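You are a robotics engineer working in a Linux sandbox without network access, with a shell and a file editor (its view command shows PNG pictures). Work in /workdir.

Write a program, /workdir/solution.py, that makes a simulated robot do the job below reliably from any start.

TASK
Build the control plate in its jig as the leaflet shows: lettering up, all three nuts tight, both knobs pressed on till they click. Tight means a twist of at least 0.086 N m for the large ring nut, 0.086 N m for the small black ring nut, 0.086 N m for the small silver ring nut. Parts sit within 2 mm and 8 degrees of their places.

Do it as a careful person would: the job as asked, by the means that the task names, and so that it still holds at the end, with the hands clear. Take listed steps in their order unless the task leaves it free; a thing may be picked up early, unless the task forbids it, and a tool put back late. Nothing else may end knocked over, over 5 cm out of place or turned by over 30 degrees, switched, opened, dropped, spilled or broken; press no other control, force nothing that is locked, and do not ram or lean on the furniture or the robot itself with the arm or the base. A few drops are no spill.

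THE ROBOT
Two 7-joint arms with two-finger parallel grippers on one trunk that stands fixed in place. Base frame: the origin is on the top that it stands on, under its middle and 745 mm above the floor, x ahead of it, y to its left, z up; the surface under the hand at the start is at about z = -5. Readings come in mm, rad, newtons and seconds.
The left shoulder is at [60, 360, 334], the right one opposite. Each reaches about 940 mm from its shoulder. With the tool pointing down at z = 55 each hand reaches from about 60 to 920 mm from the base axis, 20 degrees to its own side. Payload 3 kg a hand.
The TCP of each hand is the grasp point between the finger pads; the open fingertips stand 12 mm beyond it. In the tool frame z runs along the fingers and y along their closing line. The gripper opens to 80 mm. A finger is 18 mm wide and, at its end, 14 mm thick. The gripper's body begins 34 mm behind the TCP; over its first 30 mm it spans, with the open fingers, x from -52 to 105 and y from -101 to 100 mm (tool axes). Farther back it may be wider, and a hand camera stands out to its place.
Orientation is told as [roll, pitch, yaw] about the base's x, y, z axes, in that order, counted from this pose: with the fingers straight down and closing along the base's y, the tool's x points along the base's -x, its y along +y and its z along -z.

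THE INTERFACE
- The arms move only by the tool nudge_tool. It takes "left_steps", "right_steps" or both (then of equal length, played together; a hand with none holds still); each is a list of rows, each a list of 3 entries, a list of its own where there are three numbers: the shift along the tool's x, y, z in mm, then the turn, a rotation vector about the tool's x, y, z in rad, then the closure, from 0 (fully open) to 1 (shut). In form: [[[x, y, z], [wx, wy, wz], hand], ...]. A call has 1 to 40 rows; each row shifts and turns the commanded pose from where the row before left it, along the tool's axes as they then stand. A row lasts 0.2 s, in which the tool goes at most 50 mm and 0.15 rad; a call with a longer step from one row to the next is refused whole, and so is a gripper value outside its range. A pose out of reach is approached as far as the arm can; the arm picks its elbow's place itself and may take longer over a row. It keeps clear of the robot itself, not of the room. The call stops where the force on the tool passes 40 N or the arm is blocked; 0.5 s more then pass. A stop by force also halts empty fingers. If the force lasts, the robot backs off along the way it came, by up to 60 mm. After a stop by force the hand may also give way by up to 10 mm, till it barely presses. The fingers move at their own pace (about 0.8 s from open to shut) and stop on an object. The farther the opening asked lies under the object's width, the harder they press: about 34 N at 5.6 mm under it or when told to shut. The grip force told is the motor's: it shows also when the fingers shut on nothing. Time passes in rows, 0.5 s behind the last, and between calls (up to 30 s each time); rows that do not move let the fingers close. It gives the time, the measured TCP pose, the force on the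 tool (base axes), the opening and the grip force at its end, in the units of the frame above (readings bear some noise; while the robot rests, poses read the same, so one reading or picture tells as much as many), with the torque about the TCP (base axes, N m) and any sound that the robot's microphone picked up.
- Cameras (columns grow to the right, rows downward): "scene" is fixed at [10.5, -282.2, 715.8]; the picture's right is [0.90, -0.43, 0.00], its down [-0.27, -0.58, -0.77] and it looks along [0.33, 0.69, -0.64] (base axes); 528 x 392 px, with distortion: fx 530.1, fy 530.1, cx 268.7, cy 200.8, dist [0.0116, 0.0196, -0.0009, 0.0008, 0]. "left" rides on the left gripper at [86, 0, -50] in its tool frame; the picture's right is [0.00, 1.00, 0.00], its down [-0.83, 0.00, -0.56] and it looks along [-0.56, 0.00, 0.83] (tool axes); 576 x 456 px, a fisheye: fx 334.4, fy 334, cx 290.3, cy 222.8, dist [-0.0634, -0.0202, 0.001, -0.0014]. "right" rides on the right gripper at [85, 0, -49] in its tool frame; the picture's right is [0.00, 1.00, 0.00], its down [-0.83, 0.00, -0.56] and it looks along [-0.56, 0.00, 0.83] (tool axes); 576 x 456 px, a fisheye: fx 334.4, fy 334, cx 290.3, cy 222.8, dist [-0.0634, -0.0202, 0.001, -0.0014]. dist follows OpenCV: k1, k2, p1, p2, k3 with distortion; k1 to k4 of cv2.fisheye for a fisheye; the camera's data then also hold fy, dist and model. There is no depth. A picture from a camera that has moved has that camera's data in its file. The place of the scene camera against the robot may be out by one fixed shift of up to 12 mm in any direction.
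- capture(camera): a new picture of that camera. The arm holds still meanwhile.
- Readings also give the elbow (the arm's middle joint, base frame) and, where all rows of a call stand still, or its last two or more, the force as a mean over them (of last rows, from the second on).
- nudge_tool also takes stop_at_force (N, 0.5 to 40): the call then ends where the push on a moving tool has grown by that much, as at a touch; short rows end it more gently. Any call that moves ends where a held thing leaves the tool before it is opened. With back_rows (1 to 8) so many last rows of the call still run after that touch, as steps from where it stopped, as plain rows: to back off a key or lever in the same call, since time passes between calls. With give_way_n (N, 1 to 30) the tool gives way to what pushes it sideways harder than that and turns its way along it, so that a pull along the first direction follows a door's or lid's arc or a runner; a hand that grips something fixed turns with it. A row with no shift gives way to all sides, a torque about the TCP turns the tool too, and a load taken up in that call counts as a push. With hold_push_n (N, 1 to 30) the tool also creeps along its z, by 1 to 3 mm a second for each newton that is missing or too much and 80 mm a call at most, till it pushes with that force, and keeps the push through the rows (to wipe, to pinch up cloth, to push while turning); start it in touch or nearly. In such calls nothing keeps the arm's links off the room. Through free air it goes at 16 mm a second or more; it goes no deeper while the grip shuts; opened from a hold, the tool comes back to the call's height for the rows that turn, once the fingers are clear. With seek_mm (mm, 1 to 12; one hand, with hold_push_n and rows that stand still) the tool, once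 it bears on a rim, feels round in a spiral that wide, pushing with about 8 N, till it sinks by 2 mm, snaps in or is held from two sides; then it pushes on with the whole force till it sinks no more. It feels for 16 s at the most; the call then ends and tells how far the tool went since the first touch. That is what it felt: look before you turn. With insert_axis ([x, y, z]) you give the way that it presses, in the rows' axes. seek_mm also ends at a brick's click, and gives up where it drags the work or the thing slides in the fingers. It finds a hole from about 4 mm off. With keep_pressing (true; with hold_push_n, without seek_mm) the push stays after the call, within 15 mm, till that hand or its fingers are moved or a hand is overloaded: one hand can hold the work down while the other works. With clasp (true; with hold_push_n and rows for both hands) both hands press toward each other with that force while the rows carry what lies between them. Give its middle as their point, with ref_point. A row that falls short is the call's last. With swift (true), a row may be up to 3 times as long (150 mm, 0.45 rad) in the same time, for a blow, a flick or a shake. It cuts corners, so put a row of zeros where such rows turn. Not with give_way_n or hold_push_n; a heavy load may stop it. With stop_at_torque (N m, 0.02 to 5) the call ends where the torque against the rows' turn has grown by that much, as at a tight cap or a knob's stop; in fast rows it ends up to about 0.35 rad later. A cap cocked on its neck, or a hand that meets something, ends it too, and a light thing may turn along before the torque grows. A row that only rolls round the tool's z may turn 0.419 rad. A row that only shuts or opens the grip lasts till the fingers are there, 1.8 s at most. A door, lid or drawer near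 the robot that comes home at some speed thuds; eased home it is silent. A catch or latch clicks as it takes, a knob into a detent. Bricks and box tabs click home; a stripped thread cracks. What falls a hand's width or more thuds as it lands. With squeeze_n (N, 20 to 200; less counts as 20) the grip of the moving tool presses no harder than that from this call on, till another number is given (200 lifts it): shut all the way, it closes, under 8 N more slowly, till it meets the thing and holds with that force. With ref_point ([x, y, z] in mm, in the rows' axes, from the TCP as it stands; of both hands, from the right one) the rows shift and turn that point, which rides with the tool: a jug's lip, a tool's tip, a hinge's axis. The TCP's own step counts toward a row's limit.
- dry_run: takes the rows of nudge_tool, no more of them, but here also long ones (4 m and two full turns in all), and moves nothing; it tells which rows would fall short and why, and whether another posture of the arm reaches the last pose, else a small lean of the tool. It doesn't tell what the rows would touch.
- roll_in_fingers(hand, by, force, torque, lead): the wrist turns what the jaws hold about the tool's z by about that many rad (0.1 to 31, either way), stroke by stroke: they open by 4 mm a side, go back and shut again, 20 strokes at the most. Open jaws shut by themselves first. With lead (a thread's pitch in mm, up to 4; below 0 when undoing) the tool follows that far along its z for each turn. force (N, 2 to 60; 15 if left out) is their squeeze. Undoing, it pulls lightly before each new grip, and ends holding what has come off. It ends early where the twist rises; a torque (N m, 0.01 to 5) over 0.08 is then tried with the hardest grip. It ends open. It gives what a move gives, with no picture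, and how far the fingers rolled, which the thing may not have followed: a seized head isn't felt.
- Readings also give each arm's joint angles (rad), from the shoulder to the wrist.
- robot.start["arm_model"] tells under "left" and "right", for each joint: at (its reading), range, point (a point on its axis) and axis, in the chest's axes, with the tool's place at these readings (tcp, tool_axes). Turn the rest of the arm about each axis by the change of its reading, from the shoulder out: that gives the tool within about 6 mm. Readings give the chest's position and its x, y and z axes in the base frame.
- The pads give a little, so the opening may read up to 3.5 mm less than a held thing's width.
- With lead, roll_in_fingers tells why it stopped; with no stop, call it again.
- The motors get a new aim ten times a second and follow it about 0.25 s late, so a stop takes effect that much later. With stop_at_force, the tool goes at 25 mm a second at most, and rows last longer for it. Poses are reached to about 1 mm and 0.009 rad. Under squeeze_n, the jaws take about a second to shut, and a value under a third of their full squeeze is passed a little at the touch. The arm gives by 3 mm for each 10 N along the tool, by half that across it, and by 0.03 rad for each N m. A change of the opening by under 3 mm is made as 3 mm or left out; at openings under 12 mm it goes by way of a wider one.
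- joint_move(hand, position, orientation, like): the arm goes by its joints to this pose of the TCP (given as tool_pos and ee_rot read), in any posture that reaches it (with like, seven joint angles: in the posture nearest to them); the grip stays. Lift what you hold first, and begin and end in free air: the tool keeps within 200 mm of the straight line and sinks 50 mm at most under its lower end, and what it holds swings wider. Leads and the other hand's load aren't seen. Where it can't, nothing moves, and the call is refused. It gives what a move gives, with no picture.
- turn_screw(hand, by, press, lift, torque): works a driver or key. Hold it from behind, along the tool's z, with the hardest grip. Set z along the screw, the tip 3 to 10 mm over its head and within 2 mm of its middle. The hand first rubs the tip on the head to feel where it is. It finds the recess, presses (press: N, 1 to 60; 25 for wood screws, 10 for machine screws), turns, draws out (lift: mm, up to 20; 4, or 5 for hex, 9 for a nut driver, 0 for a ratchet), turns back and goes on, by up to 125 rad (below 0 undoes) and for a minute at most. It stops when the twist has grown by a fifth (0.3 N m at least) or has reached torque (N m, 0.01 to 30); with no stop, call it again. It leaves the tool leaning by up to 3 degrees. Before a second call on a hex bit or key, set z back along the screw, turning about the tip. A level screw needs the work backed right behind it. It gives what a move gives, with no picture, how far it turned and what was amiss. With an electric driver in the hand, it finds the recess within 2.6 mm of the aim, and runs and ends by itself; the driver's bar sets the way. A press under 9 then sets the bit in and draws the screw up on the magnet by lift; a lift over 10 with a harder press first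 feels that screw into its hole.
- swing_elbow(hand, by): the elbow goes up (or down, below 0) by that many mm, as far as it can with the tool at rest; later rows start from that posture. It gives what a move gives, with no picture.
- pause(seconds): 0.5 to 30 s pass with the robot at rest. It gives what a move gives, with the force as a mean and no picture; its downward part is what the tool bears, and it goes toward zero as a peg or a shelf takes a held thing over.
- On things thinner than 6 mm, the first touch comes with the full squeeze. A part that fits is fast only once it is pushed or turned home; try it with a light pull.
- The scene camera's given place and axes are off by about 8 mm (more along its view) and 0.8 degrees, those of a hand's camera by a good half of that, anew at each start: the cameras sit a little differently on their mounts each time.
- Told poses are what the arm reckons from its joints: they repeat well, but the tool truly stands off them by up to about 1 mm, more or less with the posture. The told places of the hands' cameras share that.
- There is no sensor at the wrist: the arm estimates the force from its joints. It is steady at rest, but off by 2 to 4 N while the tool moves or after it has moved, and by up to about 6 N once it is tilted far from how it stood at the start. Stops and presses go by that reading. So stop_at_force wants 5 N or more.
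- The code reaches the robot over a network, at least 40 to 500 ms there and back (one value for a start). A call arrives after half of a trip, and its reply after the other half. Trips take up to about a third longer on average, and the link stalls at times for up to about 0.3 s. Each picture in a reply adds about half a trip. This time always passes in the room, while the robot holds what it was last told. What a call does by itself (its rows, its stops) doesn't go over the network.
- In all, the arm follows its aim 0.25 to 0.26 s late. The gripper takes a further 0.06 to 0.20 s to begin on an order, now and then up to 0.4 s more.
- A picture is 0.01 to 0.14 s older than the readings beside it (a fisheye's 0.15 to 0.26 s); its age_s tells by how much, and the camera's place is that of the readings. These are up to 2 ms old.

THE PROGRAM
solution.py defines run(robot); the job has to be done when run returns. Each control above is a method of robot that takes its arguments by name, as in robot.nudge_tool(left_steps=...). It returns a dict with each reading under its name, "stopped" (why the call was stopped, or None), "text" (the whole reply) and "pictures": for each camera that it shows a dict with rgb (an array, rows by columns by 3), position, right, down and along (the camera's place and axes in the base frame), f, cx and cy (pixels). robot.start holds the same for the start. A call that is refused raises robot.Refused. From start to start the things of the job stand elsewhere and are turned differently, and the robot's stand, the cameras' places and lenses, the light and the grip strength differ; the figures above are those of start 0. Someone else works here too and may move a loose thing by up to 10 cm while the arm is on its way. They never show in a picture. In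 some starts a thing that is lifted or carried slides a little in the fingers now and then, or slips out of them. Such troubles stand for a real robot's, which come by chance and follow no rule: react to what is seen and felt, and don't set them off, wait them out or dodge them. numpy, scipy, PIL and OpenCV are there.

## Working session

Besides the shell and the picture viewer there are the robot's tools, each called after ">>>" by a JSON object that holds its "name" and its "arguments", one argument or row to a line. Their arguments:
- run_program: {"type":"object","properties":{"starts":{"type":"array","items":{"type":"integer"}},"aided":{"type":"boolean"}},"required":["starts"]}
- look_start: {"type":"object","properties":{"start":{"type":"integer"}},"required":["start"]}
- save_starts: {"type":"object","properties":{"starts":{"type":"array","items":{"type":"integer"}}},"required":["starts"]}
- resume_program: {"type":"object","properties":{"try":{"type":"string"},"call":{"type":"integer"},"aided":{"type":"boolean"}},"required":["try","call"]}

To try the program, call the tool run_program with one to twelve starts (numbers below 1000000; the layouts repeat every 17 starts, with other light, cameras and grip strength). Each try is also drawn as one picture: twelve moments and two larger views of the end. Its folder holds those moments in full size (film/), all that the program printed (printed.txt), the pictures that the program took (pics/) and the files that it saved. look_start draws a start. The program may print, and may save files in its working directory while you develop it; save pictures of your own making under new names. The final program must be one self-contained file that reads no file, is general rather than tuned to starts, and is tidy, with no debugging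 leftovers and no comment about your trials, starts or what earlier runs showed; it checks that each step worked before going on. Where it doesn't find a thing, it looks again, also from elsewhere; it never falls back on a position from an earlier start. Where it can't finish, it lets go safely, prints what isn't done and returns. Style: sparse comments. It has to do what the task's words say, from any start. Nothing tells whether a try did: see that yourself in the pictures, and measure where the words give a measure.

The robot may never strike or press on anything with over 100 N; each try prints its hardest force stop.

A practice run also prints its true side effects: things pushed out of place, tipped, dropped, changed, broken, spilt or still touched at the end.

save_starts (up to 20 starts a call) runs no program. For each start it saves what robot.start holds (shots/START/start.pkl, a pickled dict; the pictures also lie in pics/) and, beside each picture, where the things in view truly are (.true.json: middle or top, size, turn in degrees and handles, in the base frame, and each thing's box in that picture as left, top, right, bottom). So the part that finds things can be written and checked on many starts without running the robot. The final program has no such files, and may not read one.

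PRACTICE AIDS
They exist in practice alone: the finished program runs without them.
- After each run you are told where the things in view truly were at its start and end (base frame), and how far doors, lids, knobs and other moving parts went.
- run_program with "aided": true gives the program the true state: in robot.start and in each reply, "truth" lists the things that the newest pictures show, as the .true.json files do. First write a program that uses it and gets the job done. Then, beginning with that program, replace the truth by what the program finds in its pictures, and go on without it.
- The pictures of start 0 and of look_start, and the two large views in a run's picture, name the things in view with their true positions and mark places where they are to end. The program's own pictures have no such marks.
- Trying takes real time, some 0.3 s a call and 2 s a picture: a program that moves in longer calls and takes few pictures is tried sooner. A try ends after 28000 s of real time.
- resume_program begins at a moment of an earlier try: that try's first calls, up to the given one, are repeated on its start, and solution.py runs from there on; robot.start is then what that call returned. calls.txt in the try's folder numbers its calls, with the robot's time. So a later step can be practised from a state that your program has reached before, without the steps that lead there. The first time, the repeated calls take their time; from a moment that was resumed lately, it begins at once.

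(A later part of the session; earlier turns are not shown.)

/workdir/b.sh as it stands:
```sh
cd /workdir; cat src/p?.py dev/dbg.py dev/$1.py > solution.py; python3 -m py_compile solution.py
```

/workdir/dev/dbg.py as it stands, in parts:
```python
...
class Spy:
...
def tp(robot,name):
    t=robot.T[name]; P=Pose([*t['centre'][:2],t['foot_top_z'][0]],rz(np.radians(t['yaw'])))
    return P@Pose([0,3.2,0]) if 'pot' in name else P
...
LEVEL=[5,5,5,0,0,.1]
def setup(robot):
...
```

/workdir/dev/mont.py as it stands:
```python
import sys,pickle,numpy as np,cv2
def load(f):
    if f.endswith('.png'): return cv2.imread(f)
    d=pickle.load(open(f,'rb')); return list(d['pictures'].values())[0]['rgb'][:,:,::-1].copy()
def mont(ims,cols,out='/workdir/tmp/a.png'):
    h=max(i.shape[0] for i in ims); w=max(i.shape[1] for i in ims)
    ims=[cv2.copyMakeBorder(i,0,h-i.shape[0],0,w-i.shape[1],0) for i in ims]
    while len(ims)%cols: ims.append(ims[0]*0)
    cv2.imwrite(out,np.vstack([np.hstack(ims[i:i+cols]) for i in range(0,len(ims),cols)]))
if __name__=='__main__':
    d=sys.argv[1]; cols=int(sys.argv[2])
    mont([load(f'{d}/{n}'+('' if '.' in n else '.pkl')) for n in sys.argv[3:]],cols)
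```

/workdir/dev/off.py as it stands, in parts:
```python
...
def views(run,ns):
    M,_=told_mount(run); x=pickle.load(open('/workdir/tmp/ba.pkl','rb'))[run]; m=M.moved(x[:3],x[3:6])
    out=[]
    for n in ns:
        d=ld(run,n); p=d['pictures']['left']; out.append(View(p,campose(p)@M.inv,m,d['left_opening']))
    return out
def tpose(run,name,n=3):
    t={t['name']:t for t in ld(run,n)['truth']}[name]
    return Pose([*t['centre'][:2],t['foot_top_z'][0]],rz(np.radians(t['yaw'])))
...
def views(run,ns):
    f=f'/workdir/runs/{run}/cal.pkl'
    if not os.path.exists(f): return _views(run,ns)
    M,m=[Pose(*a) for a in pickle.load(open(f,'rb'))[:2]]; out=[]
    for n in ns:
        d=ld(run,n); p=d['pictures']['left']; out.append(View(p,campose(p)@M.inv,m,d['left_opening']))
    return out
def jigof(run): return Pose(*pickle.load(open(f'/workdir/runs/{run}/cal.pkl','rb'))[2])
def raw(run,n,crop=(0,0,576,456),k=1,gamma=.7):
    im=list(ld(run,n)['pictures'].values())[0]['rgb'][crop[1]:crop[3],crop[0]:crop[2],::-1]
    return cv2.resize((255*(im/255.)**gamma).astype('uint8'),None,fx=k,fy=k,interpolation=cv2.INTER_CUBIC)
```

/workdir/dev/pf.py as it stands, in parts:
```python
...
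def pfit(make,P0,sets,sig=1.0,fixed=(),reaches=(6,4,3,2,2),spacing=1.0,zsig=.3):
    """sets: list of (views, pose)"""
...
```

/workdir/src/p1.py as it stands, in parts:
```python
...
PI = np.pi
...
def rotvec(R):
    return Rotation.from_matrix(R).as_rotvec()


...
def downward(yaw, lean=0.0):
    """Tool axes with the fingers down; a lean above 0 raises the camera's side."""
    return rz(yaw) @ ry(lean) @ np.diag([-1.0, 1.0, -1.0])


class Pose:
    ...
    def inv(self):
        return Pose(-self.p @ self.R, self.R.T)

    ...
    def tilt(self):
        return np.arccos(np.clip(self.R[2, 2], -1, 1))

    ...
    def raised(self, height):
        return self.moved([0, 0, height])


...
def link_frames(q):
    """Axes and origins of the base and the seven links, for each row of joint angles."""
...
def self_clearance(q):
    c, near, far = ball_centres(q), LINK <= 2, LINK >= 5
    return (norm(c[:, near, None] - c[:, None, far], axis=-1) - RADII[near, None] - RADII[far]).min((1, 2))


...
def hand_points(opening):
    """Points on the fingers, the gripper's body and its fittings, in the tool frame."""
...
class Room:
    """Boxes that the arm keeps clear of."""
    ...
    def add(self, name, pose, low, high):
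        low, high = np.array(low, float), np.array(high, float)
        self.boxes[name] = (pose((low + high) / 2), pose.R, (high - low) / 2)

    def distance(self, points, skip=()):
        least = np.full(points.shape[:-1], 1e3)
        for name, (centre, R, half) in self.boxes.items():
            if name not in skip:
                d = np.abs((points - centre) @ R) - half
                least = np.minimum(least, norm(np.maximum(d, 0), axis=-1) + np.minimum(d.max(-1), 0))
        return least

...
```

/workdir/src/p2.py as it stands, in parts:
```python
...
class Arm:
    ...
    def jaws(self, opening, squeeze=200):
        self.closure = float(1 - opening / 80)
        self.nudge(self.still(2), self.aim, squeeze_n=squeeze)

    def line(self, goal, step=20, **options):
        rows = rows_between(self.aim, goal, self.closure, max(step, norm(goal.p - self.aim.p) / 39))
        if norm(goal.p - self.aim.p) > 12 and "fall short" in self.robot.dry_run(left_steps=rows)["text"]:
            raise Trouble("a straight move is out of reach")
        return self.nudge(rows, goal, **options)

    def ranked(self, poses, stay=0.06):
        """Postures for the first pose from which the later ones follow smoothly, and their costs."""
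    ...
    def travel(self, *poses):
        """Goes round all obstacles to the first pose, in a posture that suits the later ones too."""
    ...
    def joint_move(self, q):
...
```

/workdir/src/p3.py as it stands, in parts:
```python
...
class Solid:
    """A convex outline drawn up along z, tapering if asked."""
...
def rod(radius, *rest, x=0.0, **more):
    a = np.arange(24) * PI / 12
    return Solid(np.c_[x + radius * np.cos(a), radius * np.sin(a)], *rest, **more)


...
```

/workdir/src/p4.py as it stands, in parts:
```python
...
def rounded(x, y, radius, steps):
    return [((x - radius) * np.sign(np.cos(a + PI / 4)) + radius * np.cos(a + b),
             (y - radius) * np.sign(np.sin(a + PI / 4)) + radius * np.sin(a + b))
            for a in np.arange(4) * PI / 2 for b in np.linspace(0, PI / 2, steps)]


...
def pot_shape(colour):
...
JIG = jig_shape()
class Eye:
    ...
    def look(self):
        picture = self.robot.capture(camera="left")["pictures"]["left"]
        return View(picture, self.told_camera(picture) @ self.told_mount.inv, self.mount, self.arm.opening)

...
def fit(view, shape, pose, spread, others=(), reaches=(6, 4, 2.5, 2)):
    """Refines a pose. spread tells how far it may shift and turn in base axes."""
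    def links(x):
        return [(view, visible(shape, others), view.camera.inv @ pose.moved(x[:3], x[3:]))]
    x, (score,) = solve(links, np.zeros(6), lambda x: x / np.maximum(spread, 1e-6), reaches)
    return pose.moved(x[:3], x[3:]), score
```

>>> {"name": "run_program", "arguments": {
  "starts": [10,11,4],
  "aided": true
}}

```text
start 10: the program ran to its end; ended at 65 s after 42 calls; force stops 0; side effects: none; picture: runs/008_start10/film.png
truly, at the start (base frame, mm): toggle switch middle [259.0, 477.0, 34.0], turned -90.0 degrees; blue volume pot middle [210.0, 232.0, 30.0], turned -56.0 degrees; green tone pot middle [304.0, 397.0, 30.0], turned -153.0 degrees; brass control plate middle [359.0, 430.0, 16.0], turned -90.0 degrees; large ring nut middle [262.0, 92.0, 18.0], turned -90.0 degrees; small black ring nut middle [262.0, 40.0, 18.0], turned -90.0 degrees; black dome knob middle [347.0, 61.0, 24.0], turned -90.0 degrees; small silver ring nut middle [262.0, -12.0, 18.0], turned -90.0 degrees; cream dome knob middle [347.0, 5.0, 24.0], turned -90.0 degrees; control plate leaflet middle [549.0, 234.0, 127.0], turned -95.0 degrees; black bobbin middle [341.0, -129.0, 14.0], turned -90.0 degrees; alloy jig middle [308.0, 232.0, 18.0], turned -90.0 degrees; control plate work board middle [308.0, 232.0, 8.0], turned -90.0 degrees; cream bobbin middle [271.0, -128.0, 14.0], turned -90.0 degrees; bar magnet middle [357.0, -229.0, 17.0], turned -90.0 degrees; steel keeper bar middle [300.0, -228.0, 17.0], turned -90.0 degrees
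truly, at the end (base frame, mm): toggle switch middle [259.0, 477.0, 34.0], turned -90.0 degrees; blue volume pot middle [210.0, 232.0, 30.0], turned -56.0 degrees; green tone pot middle [304.0, 397.0, 30.0], turned -153.0 degrees; brass control plate middle [359.0, 430.0, 16.0], turned -90.0 degrees; large ring nut middle [262.0, 92.0, 18.0], turned -90.0 degrees; small black ring nut middle [262.0, 40.0, 18.0], turned -90.0 degrees; black dome knob middle [347.0, 61.0, 24.0], turned -90.0 degrees; small silver ring nut middle [262.0, -12.0, 18.0], turned -90.0 degrees; cream dome knob middle [347.0, 5.0, 24.0], turned -90.0 degrees; cream bobbin middle [271.0, -128.0, 14.0], turned -90.0 degrees; alloy jig middle [308.0, 232.0, 18.0], turned -90.0 degrees; control plate work board middle [308.0, 232.0, 8.0], turned -90.0 degrees; black bobbin middle [341.0, -129.0, 14.0], turned -90.0 degrees; maple spacer middle [245.0, -228.0, 17.0], turned -90.0 degrees; steel keeper bar middle [300.0, -228.0, 17.0], turned -90.0 degrees; bar magnet middle [357.0, -229.0, 17.0], turned -90.0 degrees
[0.99 0.94 0.93 0.97 0.96] [ 0.208  3.257 -0.919] [ 0.001  0.    -0.008]
jig [-1.149 -1.075 -0.912] -0.005631711902638781 0.9587877909580466
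roll 15 [-0.002  0.     0.     0.     0.     0.    -0.002]
roll 17 [-0.042 -0.005  0.06  -0.01  -0.059  0.004 -1.332]
roll 19 [ 0.022  0.004 -0.024  0.002  0.021 -0.001 -0.72 ]
roll 21 [-0.002  0.    -0.002  0.002  0.011 -0.001  0.682]
roll 23 [ 0.015  0.004 -0.023  0.004  0.032 -0.001  1.368]
sw 90 skip -25.52712404788383
sw 90 skip -6.721330075189144
sw 90 skip -63.157795998420056
sw 135 skip -37.37049875753553
sw 45 skip -37.67345580559527
sw 20 skip -35.62010504760417
sw 160 skip -35.81511395822122
plate 90 26
plate 90 the arm finds no way to [359. 467.  53.]
black dome knob 90 29
black dome knob 180 33
black dome knob 90 36
small silver ring nut 90 skip 2.106466381125017
small silver ring nut 180 39
small silver ring nut 90 42

start 11: the program ran to its end; ended at 66 s after 41 calls; force stops 0; side effects: none; picture: runs/008_start11/film.png
truly, at the start (base frame, mm): toggle switch middle [251.0, 662.0, 31.0], turned -91.0 degrees; blue volume pot middle [395.0, 478.0, 27.0], turned -58.0 degrees; green tone pot middle [418.0, 611.0, 13.0], turned 119.0 degrees; brass control plate middle [351.0, 615.0, 13.0], turned -91.0 degrees; large ring nut middle [251.0, 277.0, 14.0], turned -91.0 degrees; small black ring nut middle [251.0, 225.0, 14.0], turned -91.0 degrees; black dome knob middle [336.0, 246.0, 20.0], turned -91.0 degrees; small silver ring nut middle [250.0, 173.0, 14.0], turned -91.0 degrees; cream dome knob middle [335.0, 190.0, 20.0], turned -91.0 degrees; alloy jig middle [298.0, 416.0, 14.0], turned -91.0 degrees; control plate work board middle [298.0, 416.0, 4.0], turned -91.0 degrees; control plate leaflet middle [574.0, 351.0, 123.0], turned -83.0 degrees; double-coil pickup leaflet middle [544.0, -177.0, 123.0],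 turned -91.0 degrees; black bobbin middle [329.0, 56.0, 10.0], turned -91.0 degrees; bar magnet middle [344.0, -44.0, 13.0], turned -91.0 degrees; cream bobbin middle [259.0, 57.0, 10.0], turned -91.0 degrees
truly, at the end (base frame, mm): brass control plate middle [351.0, 615.0, 13.0], turned -91.0 degrees; large ring nut middle [251.0, 277.0, 14.0], turned -91.0 degrees; small black ring nut middle [251.0, 225.0, 14.0], turned -91.0 degrees; black dome knob middle [336.0, 246.0, 20.0], turned -91.0 degrees; small silver ring nut middle [250.0, 173.0, 14.0], turned -91.0 degrees; cream dome knob middle [335.0, 190.0, 20.0], turned -91.0 degrees; cream bobbin middle [259.0, 57.0, 10.0], turned -91.0 degrees; alloy jig middle [298.0, 416.0, 14.0], turned -91.0 degrees; control plate work board middle [298.0, 416.0, 4.0], turned -91.0 degrees; black bobbin middle [329.0, 56.0, 10.0], turned -91.0 degrees; maple spacer middle [232.0, -43.0, 13.0], turned -91.0 degrees; steel keeper bar middle [287.0, -44.0, 13.0], turned -91.0 degrees; bar magnet middle [344.0, -44.0, 13.0], turned -91.0 degrees; control plate leaflet middle [574.0, 351.0, 123.0], turned -83.0 degrees; double-coil pickup leaflet middle [544.0, -177.0, 123.0], turned -91.0 degrees; pickup base plate middle [291.0, -174.0, 29.0], turned -91.0 degrees
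[0.98 0.97 0.97 0.97 0.94] [-2.505  1.133  0.619] [-0.002  0.001  0.001]
jig [ 0.489 -0.072 -0.107] 0.006443222489230349 0.9384150143666378
roll 14 [-0.003  0.003  0.    -0.003  0.    -0.002 -0.002]
roll 16 [ 0.004  0.003 -0.003 -0.001  0.    -0.002 -1.398]
roll 18 [-0.017  0.007  0.023  0.004 -0.026 -0.007 -0.67 ]
roll 20 [ 0.013  0.001 -0.013 -0.005  0.011 -0.004  0.689]
roll 22 [ 0.033 -0.005 -0.043 -0.01   0.047  0.005  1.347]
sw 90 skip -25.68187599435103
sw 90 skip -6.876174160951251
sw 90 skip -63.31236357279501
sw 135 skip -37.83699186778978
sw 45 skip -37.49038030258234
sw 20 skip -35.97088148153243
sw 160 skip -35.74777281259297
plate 90 25
plate 90 the arm finds no way to [351. 652.  49.]
black dome knob 90 28
black dome knob 180 32
black dome knob 90 35
small silver ring nut 90 skip 2.295499695195815
small silver ring nut 180 38
small silver ring nut 90 41

start 4: the program ran to its end; ended at 65 s after 41 calls; force stops 0; side effects: none; picture: runs/008_start4/film.png
truly, at the start (base frame, mm): toggle switch middle [251.0, 680.0, 36.0], turned -91.0 degrees; blue volume pot middle [169.0, 679.0, 18.0], turned 94.0 degrees; green tone pot middle [151.0, 629.0, 18.0], turned -76.0 degrees; brass control plate middle [350.0, 632.0, 18.0], turned -91.0 degrees; large ring nut middle [249.0, 295.0, 20.0], turned -91.0 degrees; small black ring nut middle [248.0, 243.0, 20.0], turned -91.0 degrees; black dome knob middle [333.0, 263.0, 26.0], turned -91.0 degrees; small silver ring nut middle [247.0, 191.0, 20.0], turned -91.0 degrees; cream dome knob middle [332.0, 207.0, 26.0], turned -91.0 degrees; double-coil pickup leaflet middle [539.0, -161.0, 129.0], turned -91.0 degrees; black bobbin middle [324.0, 73.0, 16.0], turned -91.0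 degrees; bar magnet middle [339.0, -27.0, 19.0], turned -91.0 degrees; control plate leaflet middle [523.0, 388.0, 129.0], turned -94.0 degrees; alloy jig middle [296.0, 434.0, 20.0], turned -91.0 degrees; steel keeper bar middle [282.0, -26.0, 19.0], turned -91.0 degrees; cream bobbin middle [254.0, 75.0, 16.0], turned -91.0 degrees
truly, at the end (base frame, mm): blue volume pot middle [169.0, 679.0, 18.0], turned 94.0 degrees; green tone pot middle [151.0, 629.0, 18.0], turned -76.0 degrees; brass control plate middle [350.0, 632.0, 18.0], turned -91.0 degrees; large ring nut middle [249.0, 295.0, 20.0], turned -91.0 degrees; small black ring nut middle [248.0, 243.0, 20.0], turned -91.0 degrees; black dome knob middle [333.0, 263.0, 26.0], turned -91.0 degrees; small silver ring nut middle [247.0, 191.0, 20.0], turned -91.0 degrees; cream dome knob middle [332.0, 207.0, 26.0], turned -91.0 degrees; cream bobbin middle [254.0, 75.0, 16.0], turned -91.0 degrees; alloy jig middle [296.0, 434.0, 20.0], turned -91.0 degrees; control plate work board middle [296.0, 434.0, 10.0], turned -91.0 degrees; black bobbin middle [324.0, 73.0, 16.0], turned -91.0 degrees; maple spacer middle [227.0, -25.0, 19.0], turned -91.0 degrees; steel keeper bar middle [282.0, -26.0, 19.0], turned -91.0 degrees; bar magnet middle [339.0, -27.0, 19.0], turned -91.0 degrees; control plate leaflet middle [523.0, 388.0, 129.0], turned -94.0 degrees
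[0.97 0.95 0.98 0.98 0.95] [-3.052  0.908 -1.793] [-0.004 -0.002 -0.007]
jig [ 0.583 -0.594 -0.277] 0.001184487385421873 0.9523340206836797
roll 14 [-0.003  0.002  0.002  0.     0.     0.     0.   ]
roll 16 [ 0.004 -0.003 -0.012 -0.004  0.023  0.005 -1.427]
roll 18 [-0.002  0.    -0.003  0.     0.007  0.002 -0.71 ]
roll 20 [ 0.016 -0.001 -0.021 -0.006  0.019  0.002  0.678]
roll 22 [ 0.004  0.002 -0.005 -0.004  0.007 -0.003  1.391]
sw 90 skip -25.634696261902235
sw 90 skip -6.828617253872608
sw 90 skip -63.265938572360525
sw 135 skip -37.73274760152077
sw 45 skip -37.66902796867447
sw 20 skip -35.917000344298685
sw 160 skip -35.875984971770265
plate 90 25
plate 90 the arm finds no way to [351. 669.  55.]
black dome knob 90 28
black dome knob 180 32
black dome knob 90 35
small silver ring nut 90 skip 2.3452305511759164
small silver ring nut 180 38
small silver ring nut 90 41
```

```bash
cd /workdir/dev && cat > v7.py <<'E'
from pf import *
for r,ns in [('008_start10',[15,17,19,21,23]),('008_start11',[14,16,18,20,22]),('008_start4',[14,16,18,20,22])]:
    B=jigof(r); V=views(r,ns); A=[];b=[]
    for v in V:
        J,s=fit(v,JIG,B,[5,5,5,0,0,.1]); J2,s2=fit(v,JIG,B,[5,5,5,.1,.1,.1]); print(J.p-B.p,round(J.yaw-B.yaw,4),round(s,2),J2([0,0,19])-B([0,0,19]),rotvec(J2.R@B.R.T)*1e3,round(s2,2))
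        A.append(np.c_[np.eye(2),v.tool.R[:2,:2]]); b.append([(J.p-B.p)[:2],(J2([0,0,19])-B([0,0,19]))[:2],rotvec(J2.R@B.R.T)[:2]*1e3])
    print('bias in tool xy',[np.linalg.lstsq(np.vstack(A),np.concatenate([x[i] for x in b]),rcond=None)[0][2:] for i in range(3)])
def nut(c):
    return lambda ro,ri,h,rp:[rod(rp,-7,0,'brown'),rod(ro,0,h,c if c=='black' else 'mirror',ends=c),rod(ri,h,h+.01,'hole')]
def knob(c):
    return lambda r,h,t,h2,t2,top,rp:[rod(rp,-7,0,'brown'),rod(r,0,h,c),rod(r-.3,h,h2,c,taper=t/(r-.3)),rod(t,h2,top,c,taper=t2/t)]
S=lambda name,L:[(views(r,ns),tpose(r,name,ns[0])) for r,ns in L]
ims=pfit(nut('silver'),dict(ro=9.1,ri=6.1,h=6,rp=7),S('large ring nut',[('007_start1',[50]),('007_start4',[43])]),reaches=(10,6,4,3,2))
ims+=pfit(nut('silver'),dict(ro=7.1,ri=4.1,h=6,rp=5.5),S('small silver ring nut',[('008_start11',[38,41]),('008_start4',[38,41])]),reaches=(10,6,4,3,2))[:2]
ims+=pfit(knob('black'),dict(r=9.7,h=16,t=6,h2=17.4,t2=2,top=18,rp=6),S('black dome knob',[('008_start11',[28,32,35]),('008_start4',[28,32,35])]),reaches=(10,6,4,3,2))[:3]
ims+=pfit(lambda x,y,c,r1,r2,p:[Solid(rounded(x,y,c,2),0,2,'brass'),rod(r1,2,2.01,'hole',x=-p),rod(r2,2,2.01,'hole'),rod(r2,2,2.01,'hole',x=p)],dict(x=78,y=18,c=9,r1=6.2,r2=4.3,p=52),S('brass control plate',[('008_start10',[26]),('008_start11',[25]),('008_start4',[25])]),fixed='p',spacing=2)
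mont(ims,5)
E
python3 v7.py
```

```text
[0.138 0.475 0.075] 0.0005 0.83 [0.166 0.471 0.137] [4.298 5.476 0.972] 0.86
[0.231 0.646 0.512] 0.0038 0.86 [0.394 0.581 0.359] [ 1.64  -6.085  4.995] 0.88
[0.461 0.968 0.082] 0.0025 0.81 [0.45  0.926 0.063] [ 5.772 -2.497  5.122] 0.84
[0.076 0.459 0.588] -0.0001 0.87 [0.029 0.421 0.452] [ 3.945  6.879 -1.505] 0.89
[0.325 0.438 0.12 ] 0.001 0.89 [0.201 0.349 0.031] [ 2.242  6.65  -0.278] 0.92
bias in tool xy [array([-0.057,  0.178]), array([-0.161,  0.189]), array([-1.079, -6.163])]
[-0.434  0.122  0.065] -0.0009 0.92 [-0.485  0.123  0.059] [ 0.564 -5.186 -0.871] 0.92
[-1.042  0.33   0.261] -0.0017 0.87 [-0.99   0.361  0.224] [-0.808 -2.724 -2.159] 0.88
[-0.537  0.093  0.215] 0.0001 0.89 [-0.504  0.09   0.112] [ 1.122 -4.768  0.685] 0.9
[-0.294  0.515  0.157] -0.0034 0.92 [-0.286  0.466  0.186] [ 3.465 -0.5   -4.948] 0.93
[-0.017  0.71  -0.027] -0.0019 0.9 [-0.034  0.519 -0.042] [ 4.677 -0.181 -4.823] 0.93
bias in tool xy [array([ 0.42 , -0.223]), array([ 0.379, -0.14 ]), array([ 2.65 , -1.468])]
[-0.921  0.1    0.087] -0.0009 0.92 [-0.927  0.099  0.085] [ 0.337 -0.548 -0.908] 0.92
[-0.502 -0.249 -0.027] 0.0037 0.89 [-0.466 -0.178 -0.045] [-2.822 -2.124  2.053] 0.9
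[-0.748  0.285 -0.174] -0.0004 0.94 [-0.74   0.263 -0.21 ] [ 2.015 -2.251  0.493] 0.94
[-1.178  0.378  0.19 ] -0.0043 0.93 [-1.195  0.354  0.134] [ 2.156  2.469 -5.245] 0.94
[-0.963  0.033 -0.173] -0.0039 0.94 [-1.034 -0.039 -0.237] [ 2.165  3.644 -5.221] 0.95
bias in tool xy [array([-0.296, -0.046]), array([-0.328, -0.006]), array([ 1.684, -2.991])]
{'ro': 9.17, 'ri': 6.24, 'h': 5.92, 'rp': 7.77}
[[ 0.521  0.79  -0.036 -0.016]
 [-0.114 -0.411  0.06   0.006]]
[[-0.009 -0.014  0.065]
 [ 0.002  0.007 -0.107]]
[0.36, 0.48]
{'ro': 7.15, 'ri': 4.3, 'h': 5.83, 'rp': 5.9}
[[ 0.541 -0.422  0.272 -0.014]
 [-0.681  0.182  0.233 -0.008]]
[[ 0.191 -0.281 -0.722]
 [-0.201  0.288  0.239]
 [ 0.364  0.409 -0.753]
 [-0.352 -0.412  0.339]]
[0.4, 0.3, 0.43, 0.43]
{'r': 9.84, 'h': 14.47, 't': 6.13, 'h2': 17.34, 't2': 2.0, 'top': 18.0, 'rp': 6.13}
[[ 0.061 -0.012  0.349 -0.009]
 [-0.437  0.848  0.159 -0.01 ]]
[[ 0.171  0.052 -0.565]
 [-0.015  0.119 -0.307]
 [-0.157 -0.171  0.253]
 [-0.374 -0.461 -0.668]
 [ 0.451 -0.33  -0.119]
 [-0.069  0.776  0.503]]
[0.46, 0.46, 0.41, 0.47, 0.46, 0.47]
{'x': 78.01, 'y': 17.86, 'c': 9.26, 'r1': 6.13, 'r2': 4.34, 'p': 52.0}
[[-0.109  0.679 -0.026 -0.006]
 [-0.29  -0.765  0.049  0.007]
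 [-0.495 -0.177 -0.058  0.003]]
[[ 0.002 -0.012  0.047]
 [ 0.005  0.014 -0.088]
 [ 0.009  0.003  0.103]]
[0.37, 0.32, 0.45]
```

View /workdir/tmp/a.png

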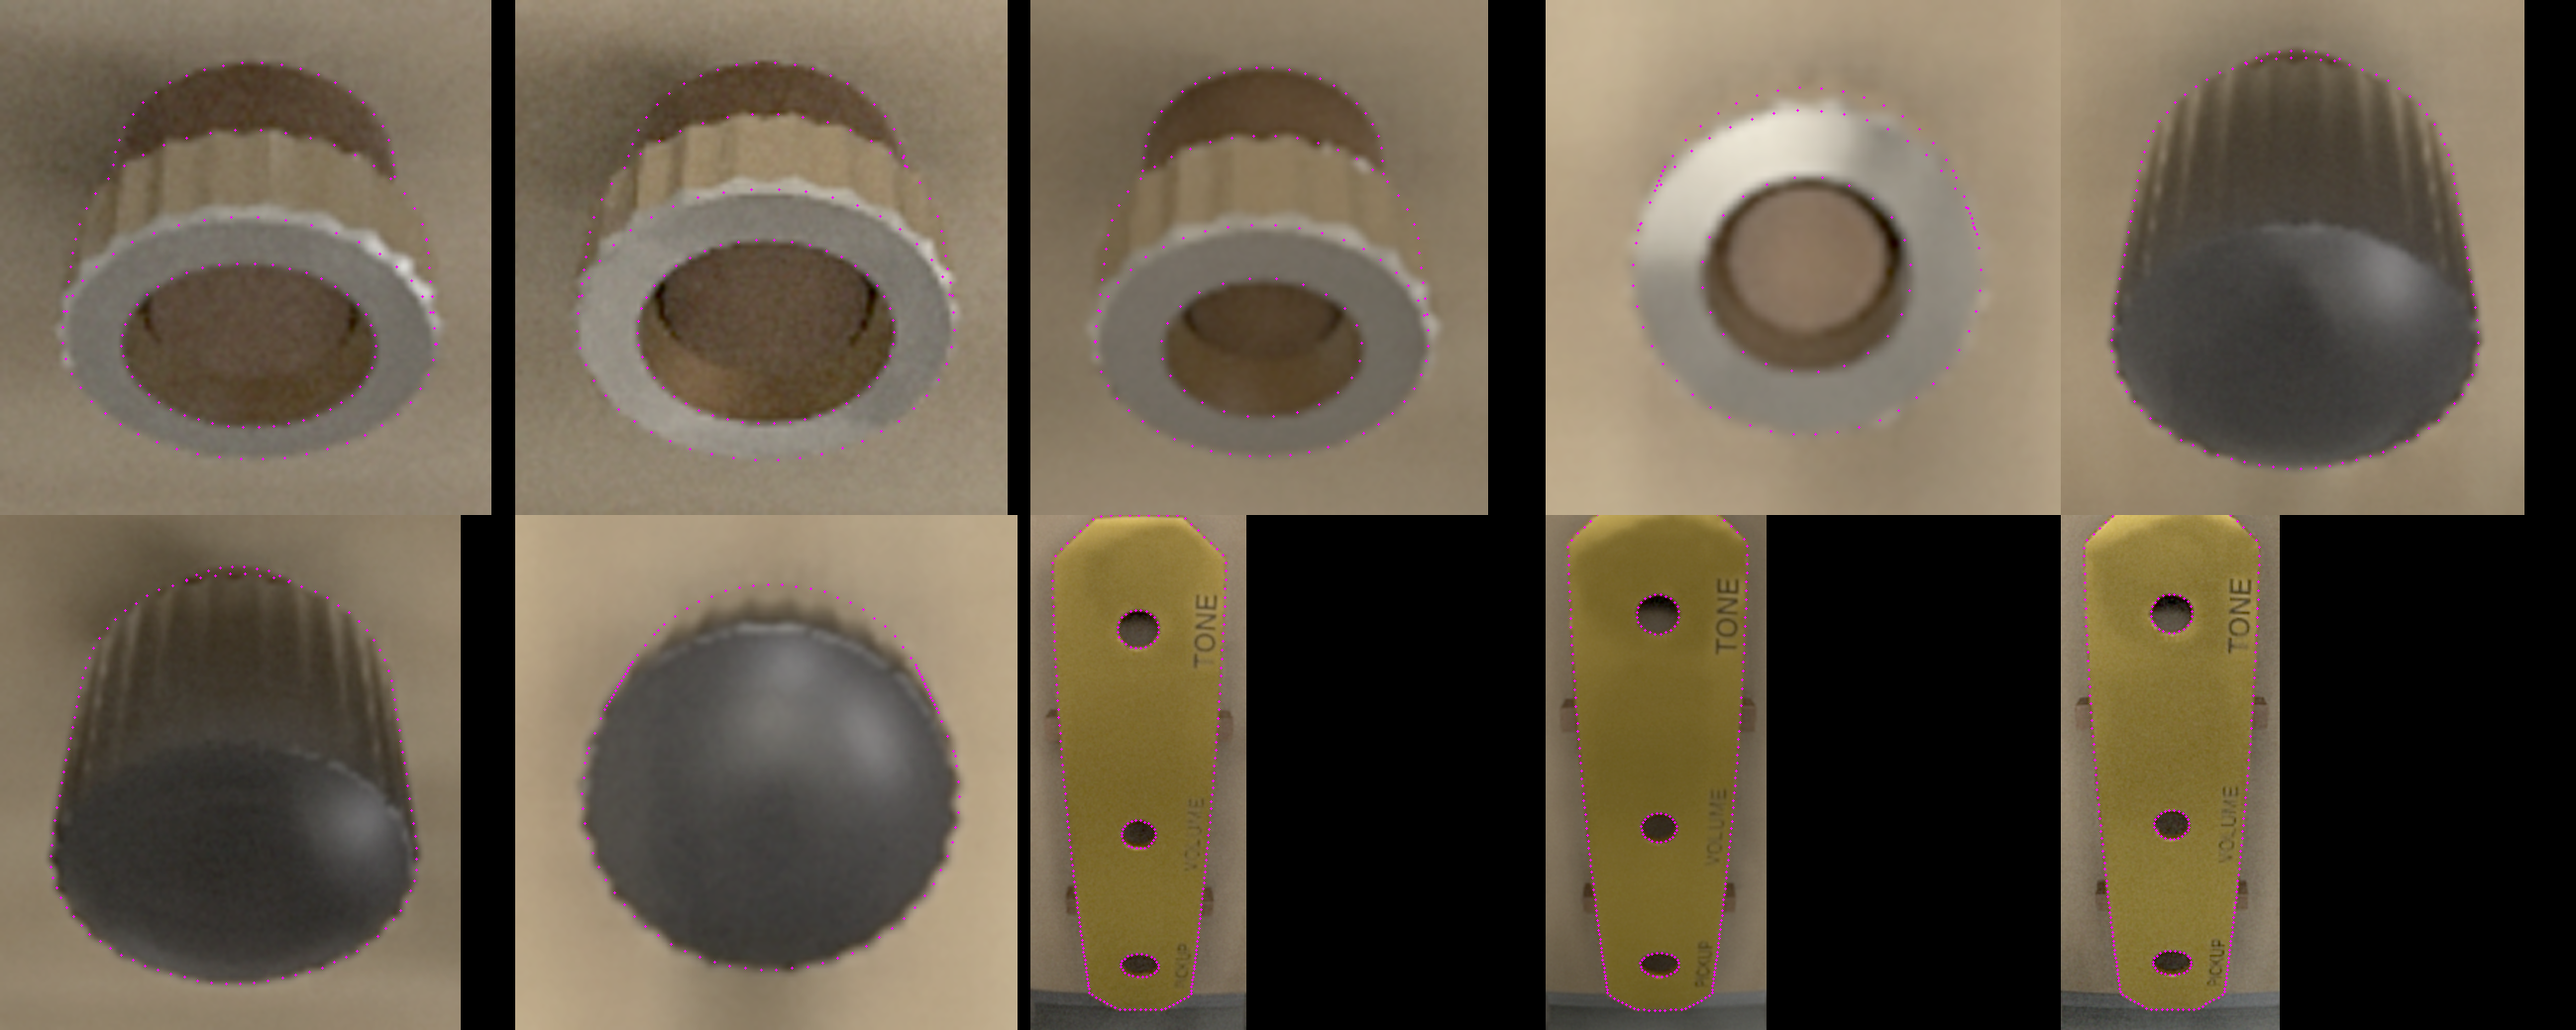

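```bash
cd /workdir && cat > dev/e7.py <<'E'
def run(robot):
    robot,room,arm,eye,B=setup(robot); y0=B.yaw+PI/2
    arm.jaws(40)
    S=tp(robot,'toggle switch')
    for yaw,lean,off in [(90,0,(0,0,75)),(90,0,(-15,0,72)),(120,0,(25,-15,72)),(60,0,(25,15,72)),(20,0,(40,20,72)),(160,0,(40,-20,72))]:
        P=Pose(S(off),downward(y0+np.radians(yaw),lean)); c=room.distance(P(hand_points(arm.opening))).min()
        if c<4: print('skip',yaw,c); continue
        try: arm.travel(P); eye.look(); print('sw',yaw,robot.n)
        except Trouble as e: print(e)
    for name,c,X,tip in [('green tone pot','green',52,17),('blue volume pot','blue',0,26)]:
        S=pot_shape(c); P=tp(robot,name)
        opts=[P@Pose([0,0,tip+12],downward(a)) for a in (PI/2,-PI/2)]
        G=min(opts,key=lambda G:arm.ranked([G.raised(35),G])[1][0]+arm.ranked([B@Pose([X,0,5])@P.inv@G])[1][0]); rel=P.inv@G
        arm.travel(G.raised(52-tip),G); v=eye.look(); P2,s=fit(v,S,P,[5,5,1,0,0,.1]); print(name,robot.n,P2.p-P.p,P2.yaw-P.yaw,s)
        del room.boxes[name]
        arm.line(P2@rel,10); arm.jaws(0,25); print('w',arm.opening,arm.force); arm.line(arm.aim.raised(45),10)
        v=eye.look(); H,s=fit(v,S,v.tool@rel.inv,[2,2,2,.05,.05,.05]); print('held',robot.n,(rel@v.tool.inv@H).p,rotvec((rel@v.tool.inv@H).R),s)
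        rel=H.inv@v.tool; arm.load=rel.inv(S.corners[::5])
        arm.travel(B@Pose([X,0,19+12])@rel,B@Pose([X,0,5])@rel)
        v=eye.look(); H,s=fit(v,S,v.tool@rel.inv,[2,2,2,.05,.05,.05]); print('held',robot.n,(rel@v.tool.inv@H).p,rotvec((rel@v.tool.inv@H).R),s)
        rel=H.inv@v.tool; J,s=fit(v,JIG,B,LEVEL,[(S,H)]); print('jig',J.p-B.p,s)
        arm.line(J@Pose([X,0,21])@rel,5); print('at',(J.inv@arm.pose@rel.inv).p,arm.force)
        r=arm.line(J@Pose([X,0,2])@rel,1.5,stop_at_force=8); print('at',(J.inv@arm.pose@rel.inv).p,arm.force,r['stopped'])
        eye.look(); arm.jaws(34); arm.load=np.zeros((0,3)); arm.line(arm.aim.raised(52-tip),10)
        v=eye.look(); H,s=fit(v,S,J@Pose([X,0,6]),[2,2,4,.05,.05,.05],[(JIG,J)],(10,6,4,2)); J,s2=fit(v,JIG,J,LEVEL,[(S,H)]); print('placed',robot.n,(J.inv@H).p,rotvec((J.inv@H).R),s,s2,robot.T[name])
        room.add(name,H,[-9,-15,0],[9,9,44])
E
sh b.sh e7
```

```text
(no output)
```

>>> {"name": "run_program", "arguments": {
  "starts": [11],
  "aided": true
}}

```text
start 11: the program crashed; ended at 59 s after 49 calls; force stops 0; side effects: cp tone is still touched; picture: runs/009_start11/film.png
truly, at the start (base frame, mm): toggle switch middle [251.0, 662.0, 31.0], turned -91.0 degrees; blue volume pot middle [395.0, 478.0, 27.0], turned -58.0 degrees; green tone pot middle [418.0, 611.0, 13.0], turned 119.0 degrees; brass control plate middle [351.0, 615.0, 13.0], turned -91.0 degrees; large ring nut middle [251.0, 277.0, 14.0], turned -91.0 degrees; small black ring nut middle [251.0, 225.0, 14.0], turned -91.0 degrees; black dome knob middle [336.0, 246.0, 20.0], turned -91.0 degrees; small silver ring nut middle [250.0, 173.0, 14.0], turned -91.0 degrees; cream dome knob middle [335.0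, 190.0, 20.0], turned -91.0 degrees; alloy jig middle [298.0, 416.0, 14.0], turned -91.0 degrees; control plate work board middle [298.0, 416.0, 4.0], turned -91.0 degrees; control plate leaflet middle [574.0, 351.0, 123.0], turned -83.0 degrees; double-coil pickup leaflet middle [544.0, -177.0, 123.0], turned -91.0 degrees; black bobbin middle [329.0, 56.0, 10.0], turned -91.0 degrees; bar magnet middle [344.0, -44.0, 13.0], turned -91.0 degrees; cream bobbin middle [259.0, 57.0, 10.0], turned -91.0 degrees
truly, at the end (base frame, mm): toggle switch middle [251.0, 662.0, 31.0], turned -91.0 degrees; blue volume pot middle [395.0, 478.0, 27.0], turned -58.0 degrees; green tone pot middle [493.0, 262.0, 124.0], turned 26.0 degrees; brass control plate middle [351.0, 615.0, 13.0], turned -91.0 degrees; large ring nut middle [251.0, 277.0, 14.0], turned -91.0 degrees; small black ring nut middle [251.0, 225.0, 14.0], turned -91.0 degrees; black dome knob middle [336.0, 246.0, 20.0], turned -91.0 degrees; small silver ring nut middle [250.0, 173.0, 14.0], turned -91.0 degrees; cream dome knob middle [335.0, 190.0, 20.0], turned -91.0 degrees; control plate leaflet middle [574.0, 351.0, 123.0], turned -83.0 degrees; alloy jig middle [298.0, 416.0, 14.0], turned -91.0 degrees; control plate work board middle [298.0, 416.0, 4.0], turned -91.0 degrees; black bobbin middle [329.0, 56.0, 10.0], turned -91.0 degrees; cream bobbin middle [259.0, 57.0, 10.0], turned -91.0 degrees; bar magnet middle [344.0, -44.0, 13.0], turned -91.0 degrees; steel keeper bar middle [287.0, -44.0, 13.0], turned -91.0 degrees
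[0.98 0.97 0.97 0.97 0.95] [-2.546  1.122  0.551] [-0.002  0.002  0.001]
jig [ 0.036 -0.072  0.121] 0.006144978438287874 0.9504683175539094
sw 90 14
sw 90 16
sw 120 18
sw 60 20
sw 20 22
sw 160 24
green tone pot 26 [0.508 0.25  0.286] 0.006436435346131031 0.7466335546989201
w 17.2 [-0.1 -0.1  0.5]
held 32 [-0.079  0.125  1.146] [ 0.002  0.003 -0.01 ] 0.8275602666464089
Traceback (most recent call last):
  File "solution.py", line 678, in run
    arm.travel(B@Pose([X,0,19+12])@rel,B@Pose([X,0,5])@rel)
    ~~~~~~~~~~^^^^^^^^^^^^^^^^^^^^^^^^^^^^^^^^^^^^^^^^^^^^^
  File "solution.py", line 316, in travel
    raise Trouble("the arm finds no way to %s" % poses[0].p.round())
<run_path>.Trouble: the arm finds no way to [297. 364.  63.]
```

```bash
cd /workdir && sed -n '25,$p' runs/009_start11/log.txt | cut -c1-330 | head -30; cd dev; python3 -c "
from off import *
r='009_start11'
mont([raw(r,n,(188,80,388,320),2.2) for n in (14,16,18,20,22,24)]+[raw(r,26,(188,100,388,340),2.2),raw(r,32,(188,200,388,440),2.2)],4)"
```

```text
25 joint_move {'position': [415.201, 609.449, 54.0], 'like': [-0.708, 0.296, 0.077, 2.595, -0.09, 0.253, -0.04], 'orientation': [0.0, 0.0, 0.506]} ->t 36.1 p [415.4, 609.5, 54.0] [0.002, 0.002, 0.506] F [-1.1, 1.5, 0.7] T 0.06 w 40.0 0.0 q [-0.7, 0.3, 0.07, 2.59, -0.09, 0.26, -0.04]
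26 capture {'camera': 'left'}
28 nudge_tool {'l': (4, [-0.5, -0.0, 34.7], [0.001, -0.001, -0.006], 0.5)} ->t 37.9 p [415.2, 609.4, 18.6] [0.002, 0.004, 0.51] F [0.1, -0.1, 0.2] T 0.02 w 40.0 0.0 q [-0.68, 0.41, 0.04, 2.56, -0.11, 0.17, -0.02]
29 nudge_tool {'squeeze_n': 25, 'l': (2, [0, 0, 0], [0, 0, 0], 1.0)} ->t 39.8 p [415.3, 609.5, 18.8] [0.002, 0.004, 0.51] F [-0.1, -0.1, 0.5] T 0.07 w 17.2 23.5 q [-0.68, 0.41, 0.04, 2.56, -0.11, 0.17, -0.02]
31 nudge_tool {'l': (5, [0.1, 0.1, -45.0], [0.0, 0.0, 0.0], 1.0)} ->t 41.6 p [415.2, 609.5, 64.4] [0.002, 0.004, 0.51] F [-1.7, 0.0, -1.3] T 0.0 w 17.2 23.3 q [-0.7, 0.26, 0.08, 2.6, -0.08, 0.28, -0.04]
32 capture {'camera': 'left'}
   REFUSED joint_move {'position': [219.753, 578.985, 97.438], 'like': [-0.764, -0.008, 0.228, 2.919, 1.964, -0.134, 0.436], 'orientation': [-0.213, 0.048, 2.946]} it found no way there; nothing moved from [-0.702, 0.262, 0.075, 2.601, -0.077, 0.284, -0.045]
33 joint_move {'position': [406.182, 568.751, 119.13], 'like': [-0.643, 0.057, 0.286, 2.81, 0.915, -0.051, -0.112], 'orientation': [-0.21, -0.23, 1.192]} ->t 45.2 p [405.7, 568.3, 118.9] [-0.206, -0.232, 1.188] F [-1.1, -0.3, -1.0] T 0.01 w 17.2 23.4 q [-0.67, 0.06, 0.31, 2.82, 0.88, -0.06, -0.09]
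   REFUSED joint_move {'position': [297.377, 363.949, 62.976], 'like': [-0.513, 0.257, 0.683, 2.728, 2.5, -0.265, 0.778], 'orientation': [0.003, -0.002, 3.14]} it found no way there; nothing moved from [-0.67, 0.056, 0.311, 2.815, 0.885, -0.058, -0.087]
34 joint_move {'position': [454.836, 454.527, 106.505], 'like': [-0.332, 0.1, -0.048, 2.837, -0.579, -0.102, -0.442], 'orientation': [0.225, -0.193, -0.67]} ->t 48.8 p [455.2, 454.2, 106.4] [0.225, -0.193, -0.67] F [-2.1, 0.7, -0.3] T -0.02 w 17.2 23.2 q [-0.3, 0.1, -0.07, 2.84, -0.54, -0.1, -0.47]
   REFUSED joint_move {'position': [297.377, 363.949, 62.976], 'like': [0.441, 0.253, -0.649, 2.726, -2.51, -0.264, -0.81], 'orientation': [0.003, -0.002, 3.14]} it found no way there; nothing moved from [-0.302, 0.099, -0.066, 2.841, -0.538, -0.105, -0.473]
   REFUSED joint_move {'position': [379.431, 359.911, 84.977], 'like': [0.196, 0.178, -0.529, 2.734, -1.956, -0.237, -0.692], 'orientation': [0.189, 0.084, -2.348]} it found no way there; nothing moved from [-0.302, 0.099, -0.066, 2.841, -0.538, -0.105, -0.473]
   REFUSED joint_move {'position': [357.856, 402.522, 68.061], 'like': [-0.612, 0.207, 0.79, 2.844, 1.633, -0.211, 0.833], 'orientation': [-0.134, 0.067, 2.32]} it found no way there; nothing moved from [-0.302, 0.099, -0.066, 2.841, -0.538, -0.105, -0.473]
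35 joint_move {'position': [461.666, 418.306, 104.133], 'like': [-0.446, 0.14, 0.462, 2.843, 0.65, -0.203, 0.231], 'orientation': [-0.226, -0.255, 0.919]} ->t 52.4 p [461.8, 417.8, 104.1] [-0.223, -0.258, 0.914] F [-2.0, 1.0, -0.9] T -0.04 w 17.2 23.3 q [-0.37, 0.13, 0.37, 2.85, 0.57, -0.2, 0.3]
   REFUSED joint_move {'position': [297.377, 363.949, 62.976], 'like': [-0.734, 0.296, 0.962, 2.788, 2.212, -0.299, 1.114], 'orientation': [0.003, -0.002, 3.14]} it found no way there; nothing moved from [-0.37, 0.133, 0.374, 2.854, 0.569, -0.202, 0.298]
36 joint_move {'position': [493.641, 298.507, 127.953], 'like': [0.136, 0.105, -0.044, 2.834, -0.17, -0.225, -0.125], 'orientation': [0.098, -0.416, -0.413]} ->t 55.5 p [493.5, 298.5, 127.5] [0.097, -0.417, -0.409] F [-1.4, 1.1, -1.0] T 0.01 w 17.2 23.2 q [-0.09, 0.11, 0.24, 2.84, 0.05, -0.23, -0.3]
   REFUSED joint_move {'position': [297.377, 363.949, 62.976], 'like': [0.667, 0.29, -0.935, 2.786, -2.223, -0.297, -1.146], 'orientation': [0.003, -0.002, 3.14]} it found no way there; nothing moved from [-0.089, 0.108, 0.236, 2.838, 0.052, -0.229, -0.302]
   REFUSED joint_move {'position': [361.678, 316.851, 69.407], 'like': [0.498, 0.232, -0.711, 2.817, -1.668, -0.278, -0.948], 'orientation': [0.167, 0.041, -2.443]} it found no way there; nothing moved from [-0.089, 0.108, 0.236, 2.838, 0.052, -0.229, -0.302]
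   REFUSED joint_move {'position': [297.377, 363.949, 62.976], 'like': [-0.307, 0.24, 0.402, 2.687, 2.774, -0.251, 0.441], 'orientation': [0.003, -0.002, 3.14]} it found no way there; nothing moved from [-0.089, 0.108, 0.236, 2.838, 0.052, -0.229, -0.302]
   REFUSED joint_move {'position': [315.969, 408.659, 78.083], 'like': [-0.234, 0.18, 0.366, 2.734, 2.385, -0.275, 0.33], 'orientation': [-0.128, -0.014, 2.613]} it found no way there; nothing moved from [-0.089, 0.108, 0.236, 2.838, 0.052, -0.229, -0.302]
   REFUSED joint_move {'position': [297.377, 363.949, 62.976], 'like': [0.232, 0.238, -0.364, 2.686, -2.783, -0.251, -0.473], 'orientation': [0.003, -0.002, 3.14]} it found no way there; nothing moved from [-0.089, 0.108, 0.236, 2.838, 0.052, -0.229, -0.302]
37 joint_move {'position': [489.908, 265.992, 128.304], 'like': [-0.022, 0.139, 0.02, 2.77, -0.774, -0.24, -0.366], 'orientation': [0.31, -0.316, -1.207]} ->t 58.7 p [489.3, 265.5, 128.3] [0.305, -0.314, -1.208] F [-2.5, 1.2, -0.7] T -0.06 w 17.2 23.4 q [-0.09, 0.14, 0.08, 2.77, -0.78, -0.23, -0.37]
   REFUSED joint_move {'position': [297.377, 363.949, 62.976], 'like': [0.232, 0.238, -0.364, 2.686, -2.783, -0.251, -0.473], 'orientation': [0.003, -0.002, 3.14]} it found no way there; nothing moved from [-0.087, 0.138, 0.084, 2.77, -0.777, -0.23, -0.368]
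```

View /workdir/tmp/a.png

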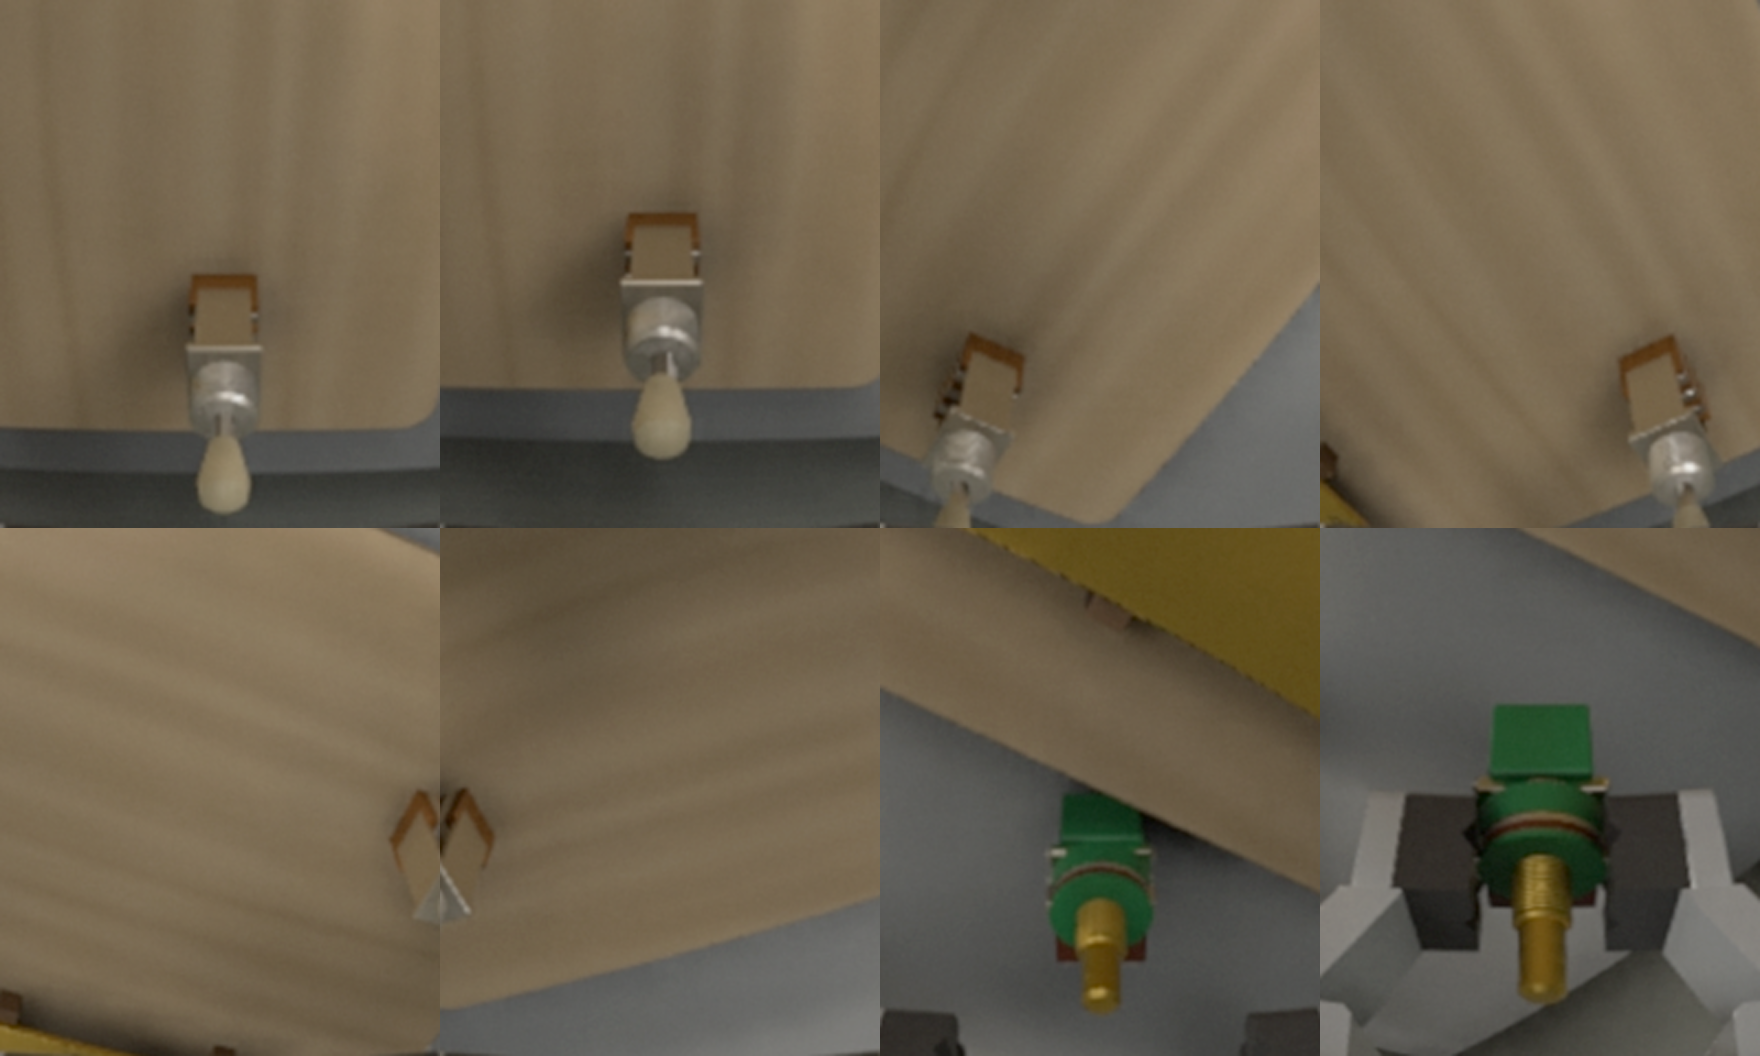

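```bash
cd /workdir && tail -22 runs/009_start11/calls.txt | cut -c1-150 | head -8; cat > dev/e8.py <<'E'
def run(robot):
    robot=Spy(robot); room=Room(); arm=Arm(robot,room); arm.closure=1.0
    room.add('all',Pose(),[-900,-900,-100],[900,900,0])
    def t(p,yaw):
        P=Pose(p,downward(np.radians(yaw))); q=arm.ranked([P])[0][0]; q0=arm.q
        Q=np.linspace(q0,q,30); tilt=np.arccos(-link_frames(Q)[0][:,7,2,2].clip(-1,1)).max()
        print(p,yaw,arm.joint_move(q),'self',self_clearance(Q).min().round(),self_clearance(Q)[-1].round(),'tilt',tilt.round(2),q.round(2))
    t([420,560,160],30)
    for p,y in [([420,420,160],0),([420,420,160],90),([420,420,160],180),([300,420,160],180),([300,420,160],0),([300,400,100],0),([300,400,70],0),([300,400,160],0),([300,400,160],90),([300,400,100],90),([300,400,70],90),([300,400,160],90),([300,400,160],180),([300,400,100],180),([300,400,70],180)]: t(p,y)
E
sh b.sh e8
```

```text
16 22.1 s capture
17 23.7 s joint_move
18 23.9 s capture
19 26.0 s joint_move
20 26.2 s capture
21 28.0 s joint_move
22 28.1 s capture
23 32.2 s joint_move
```

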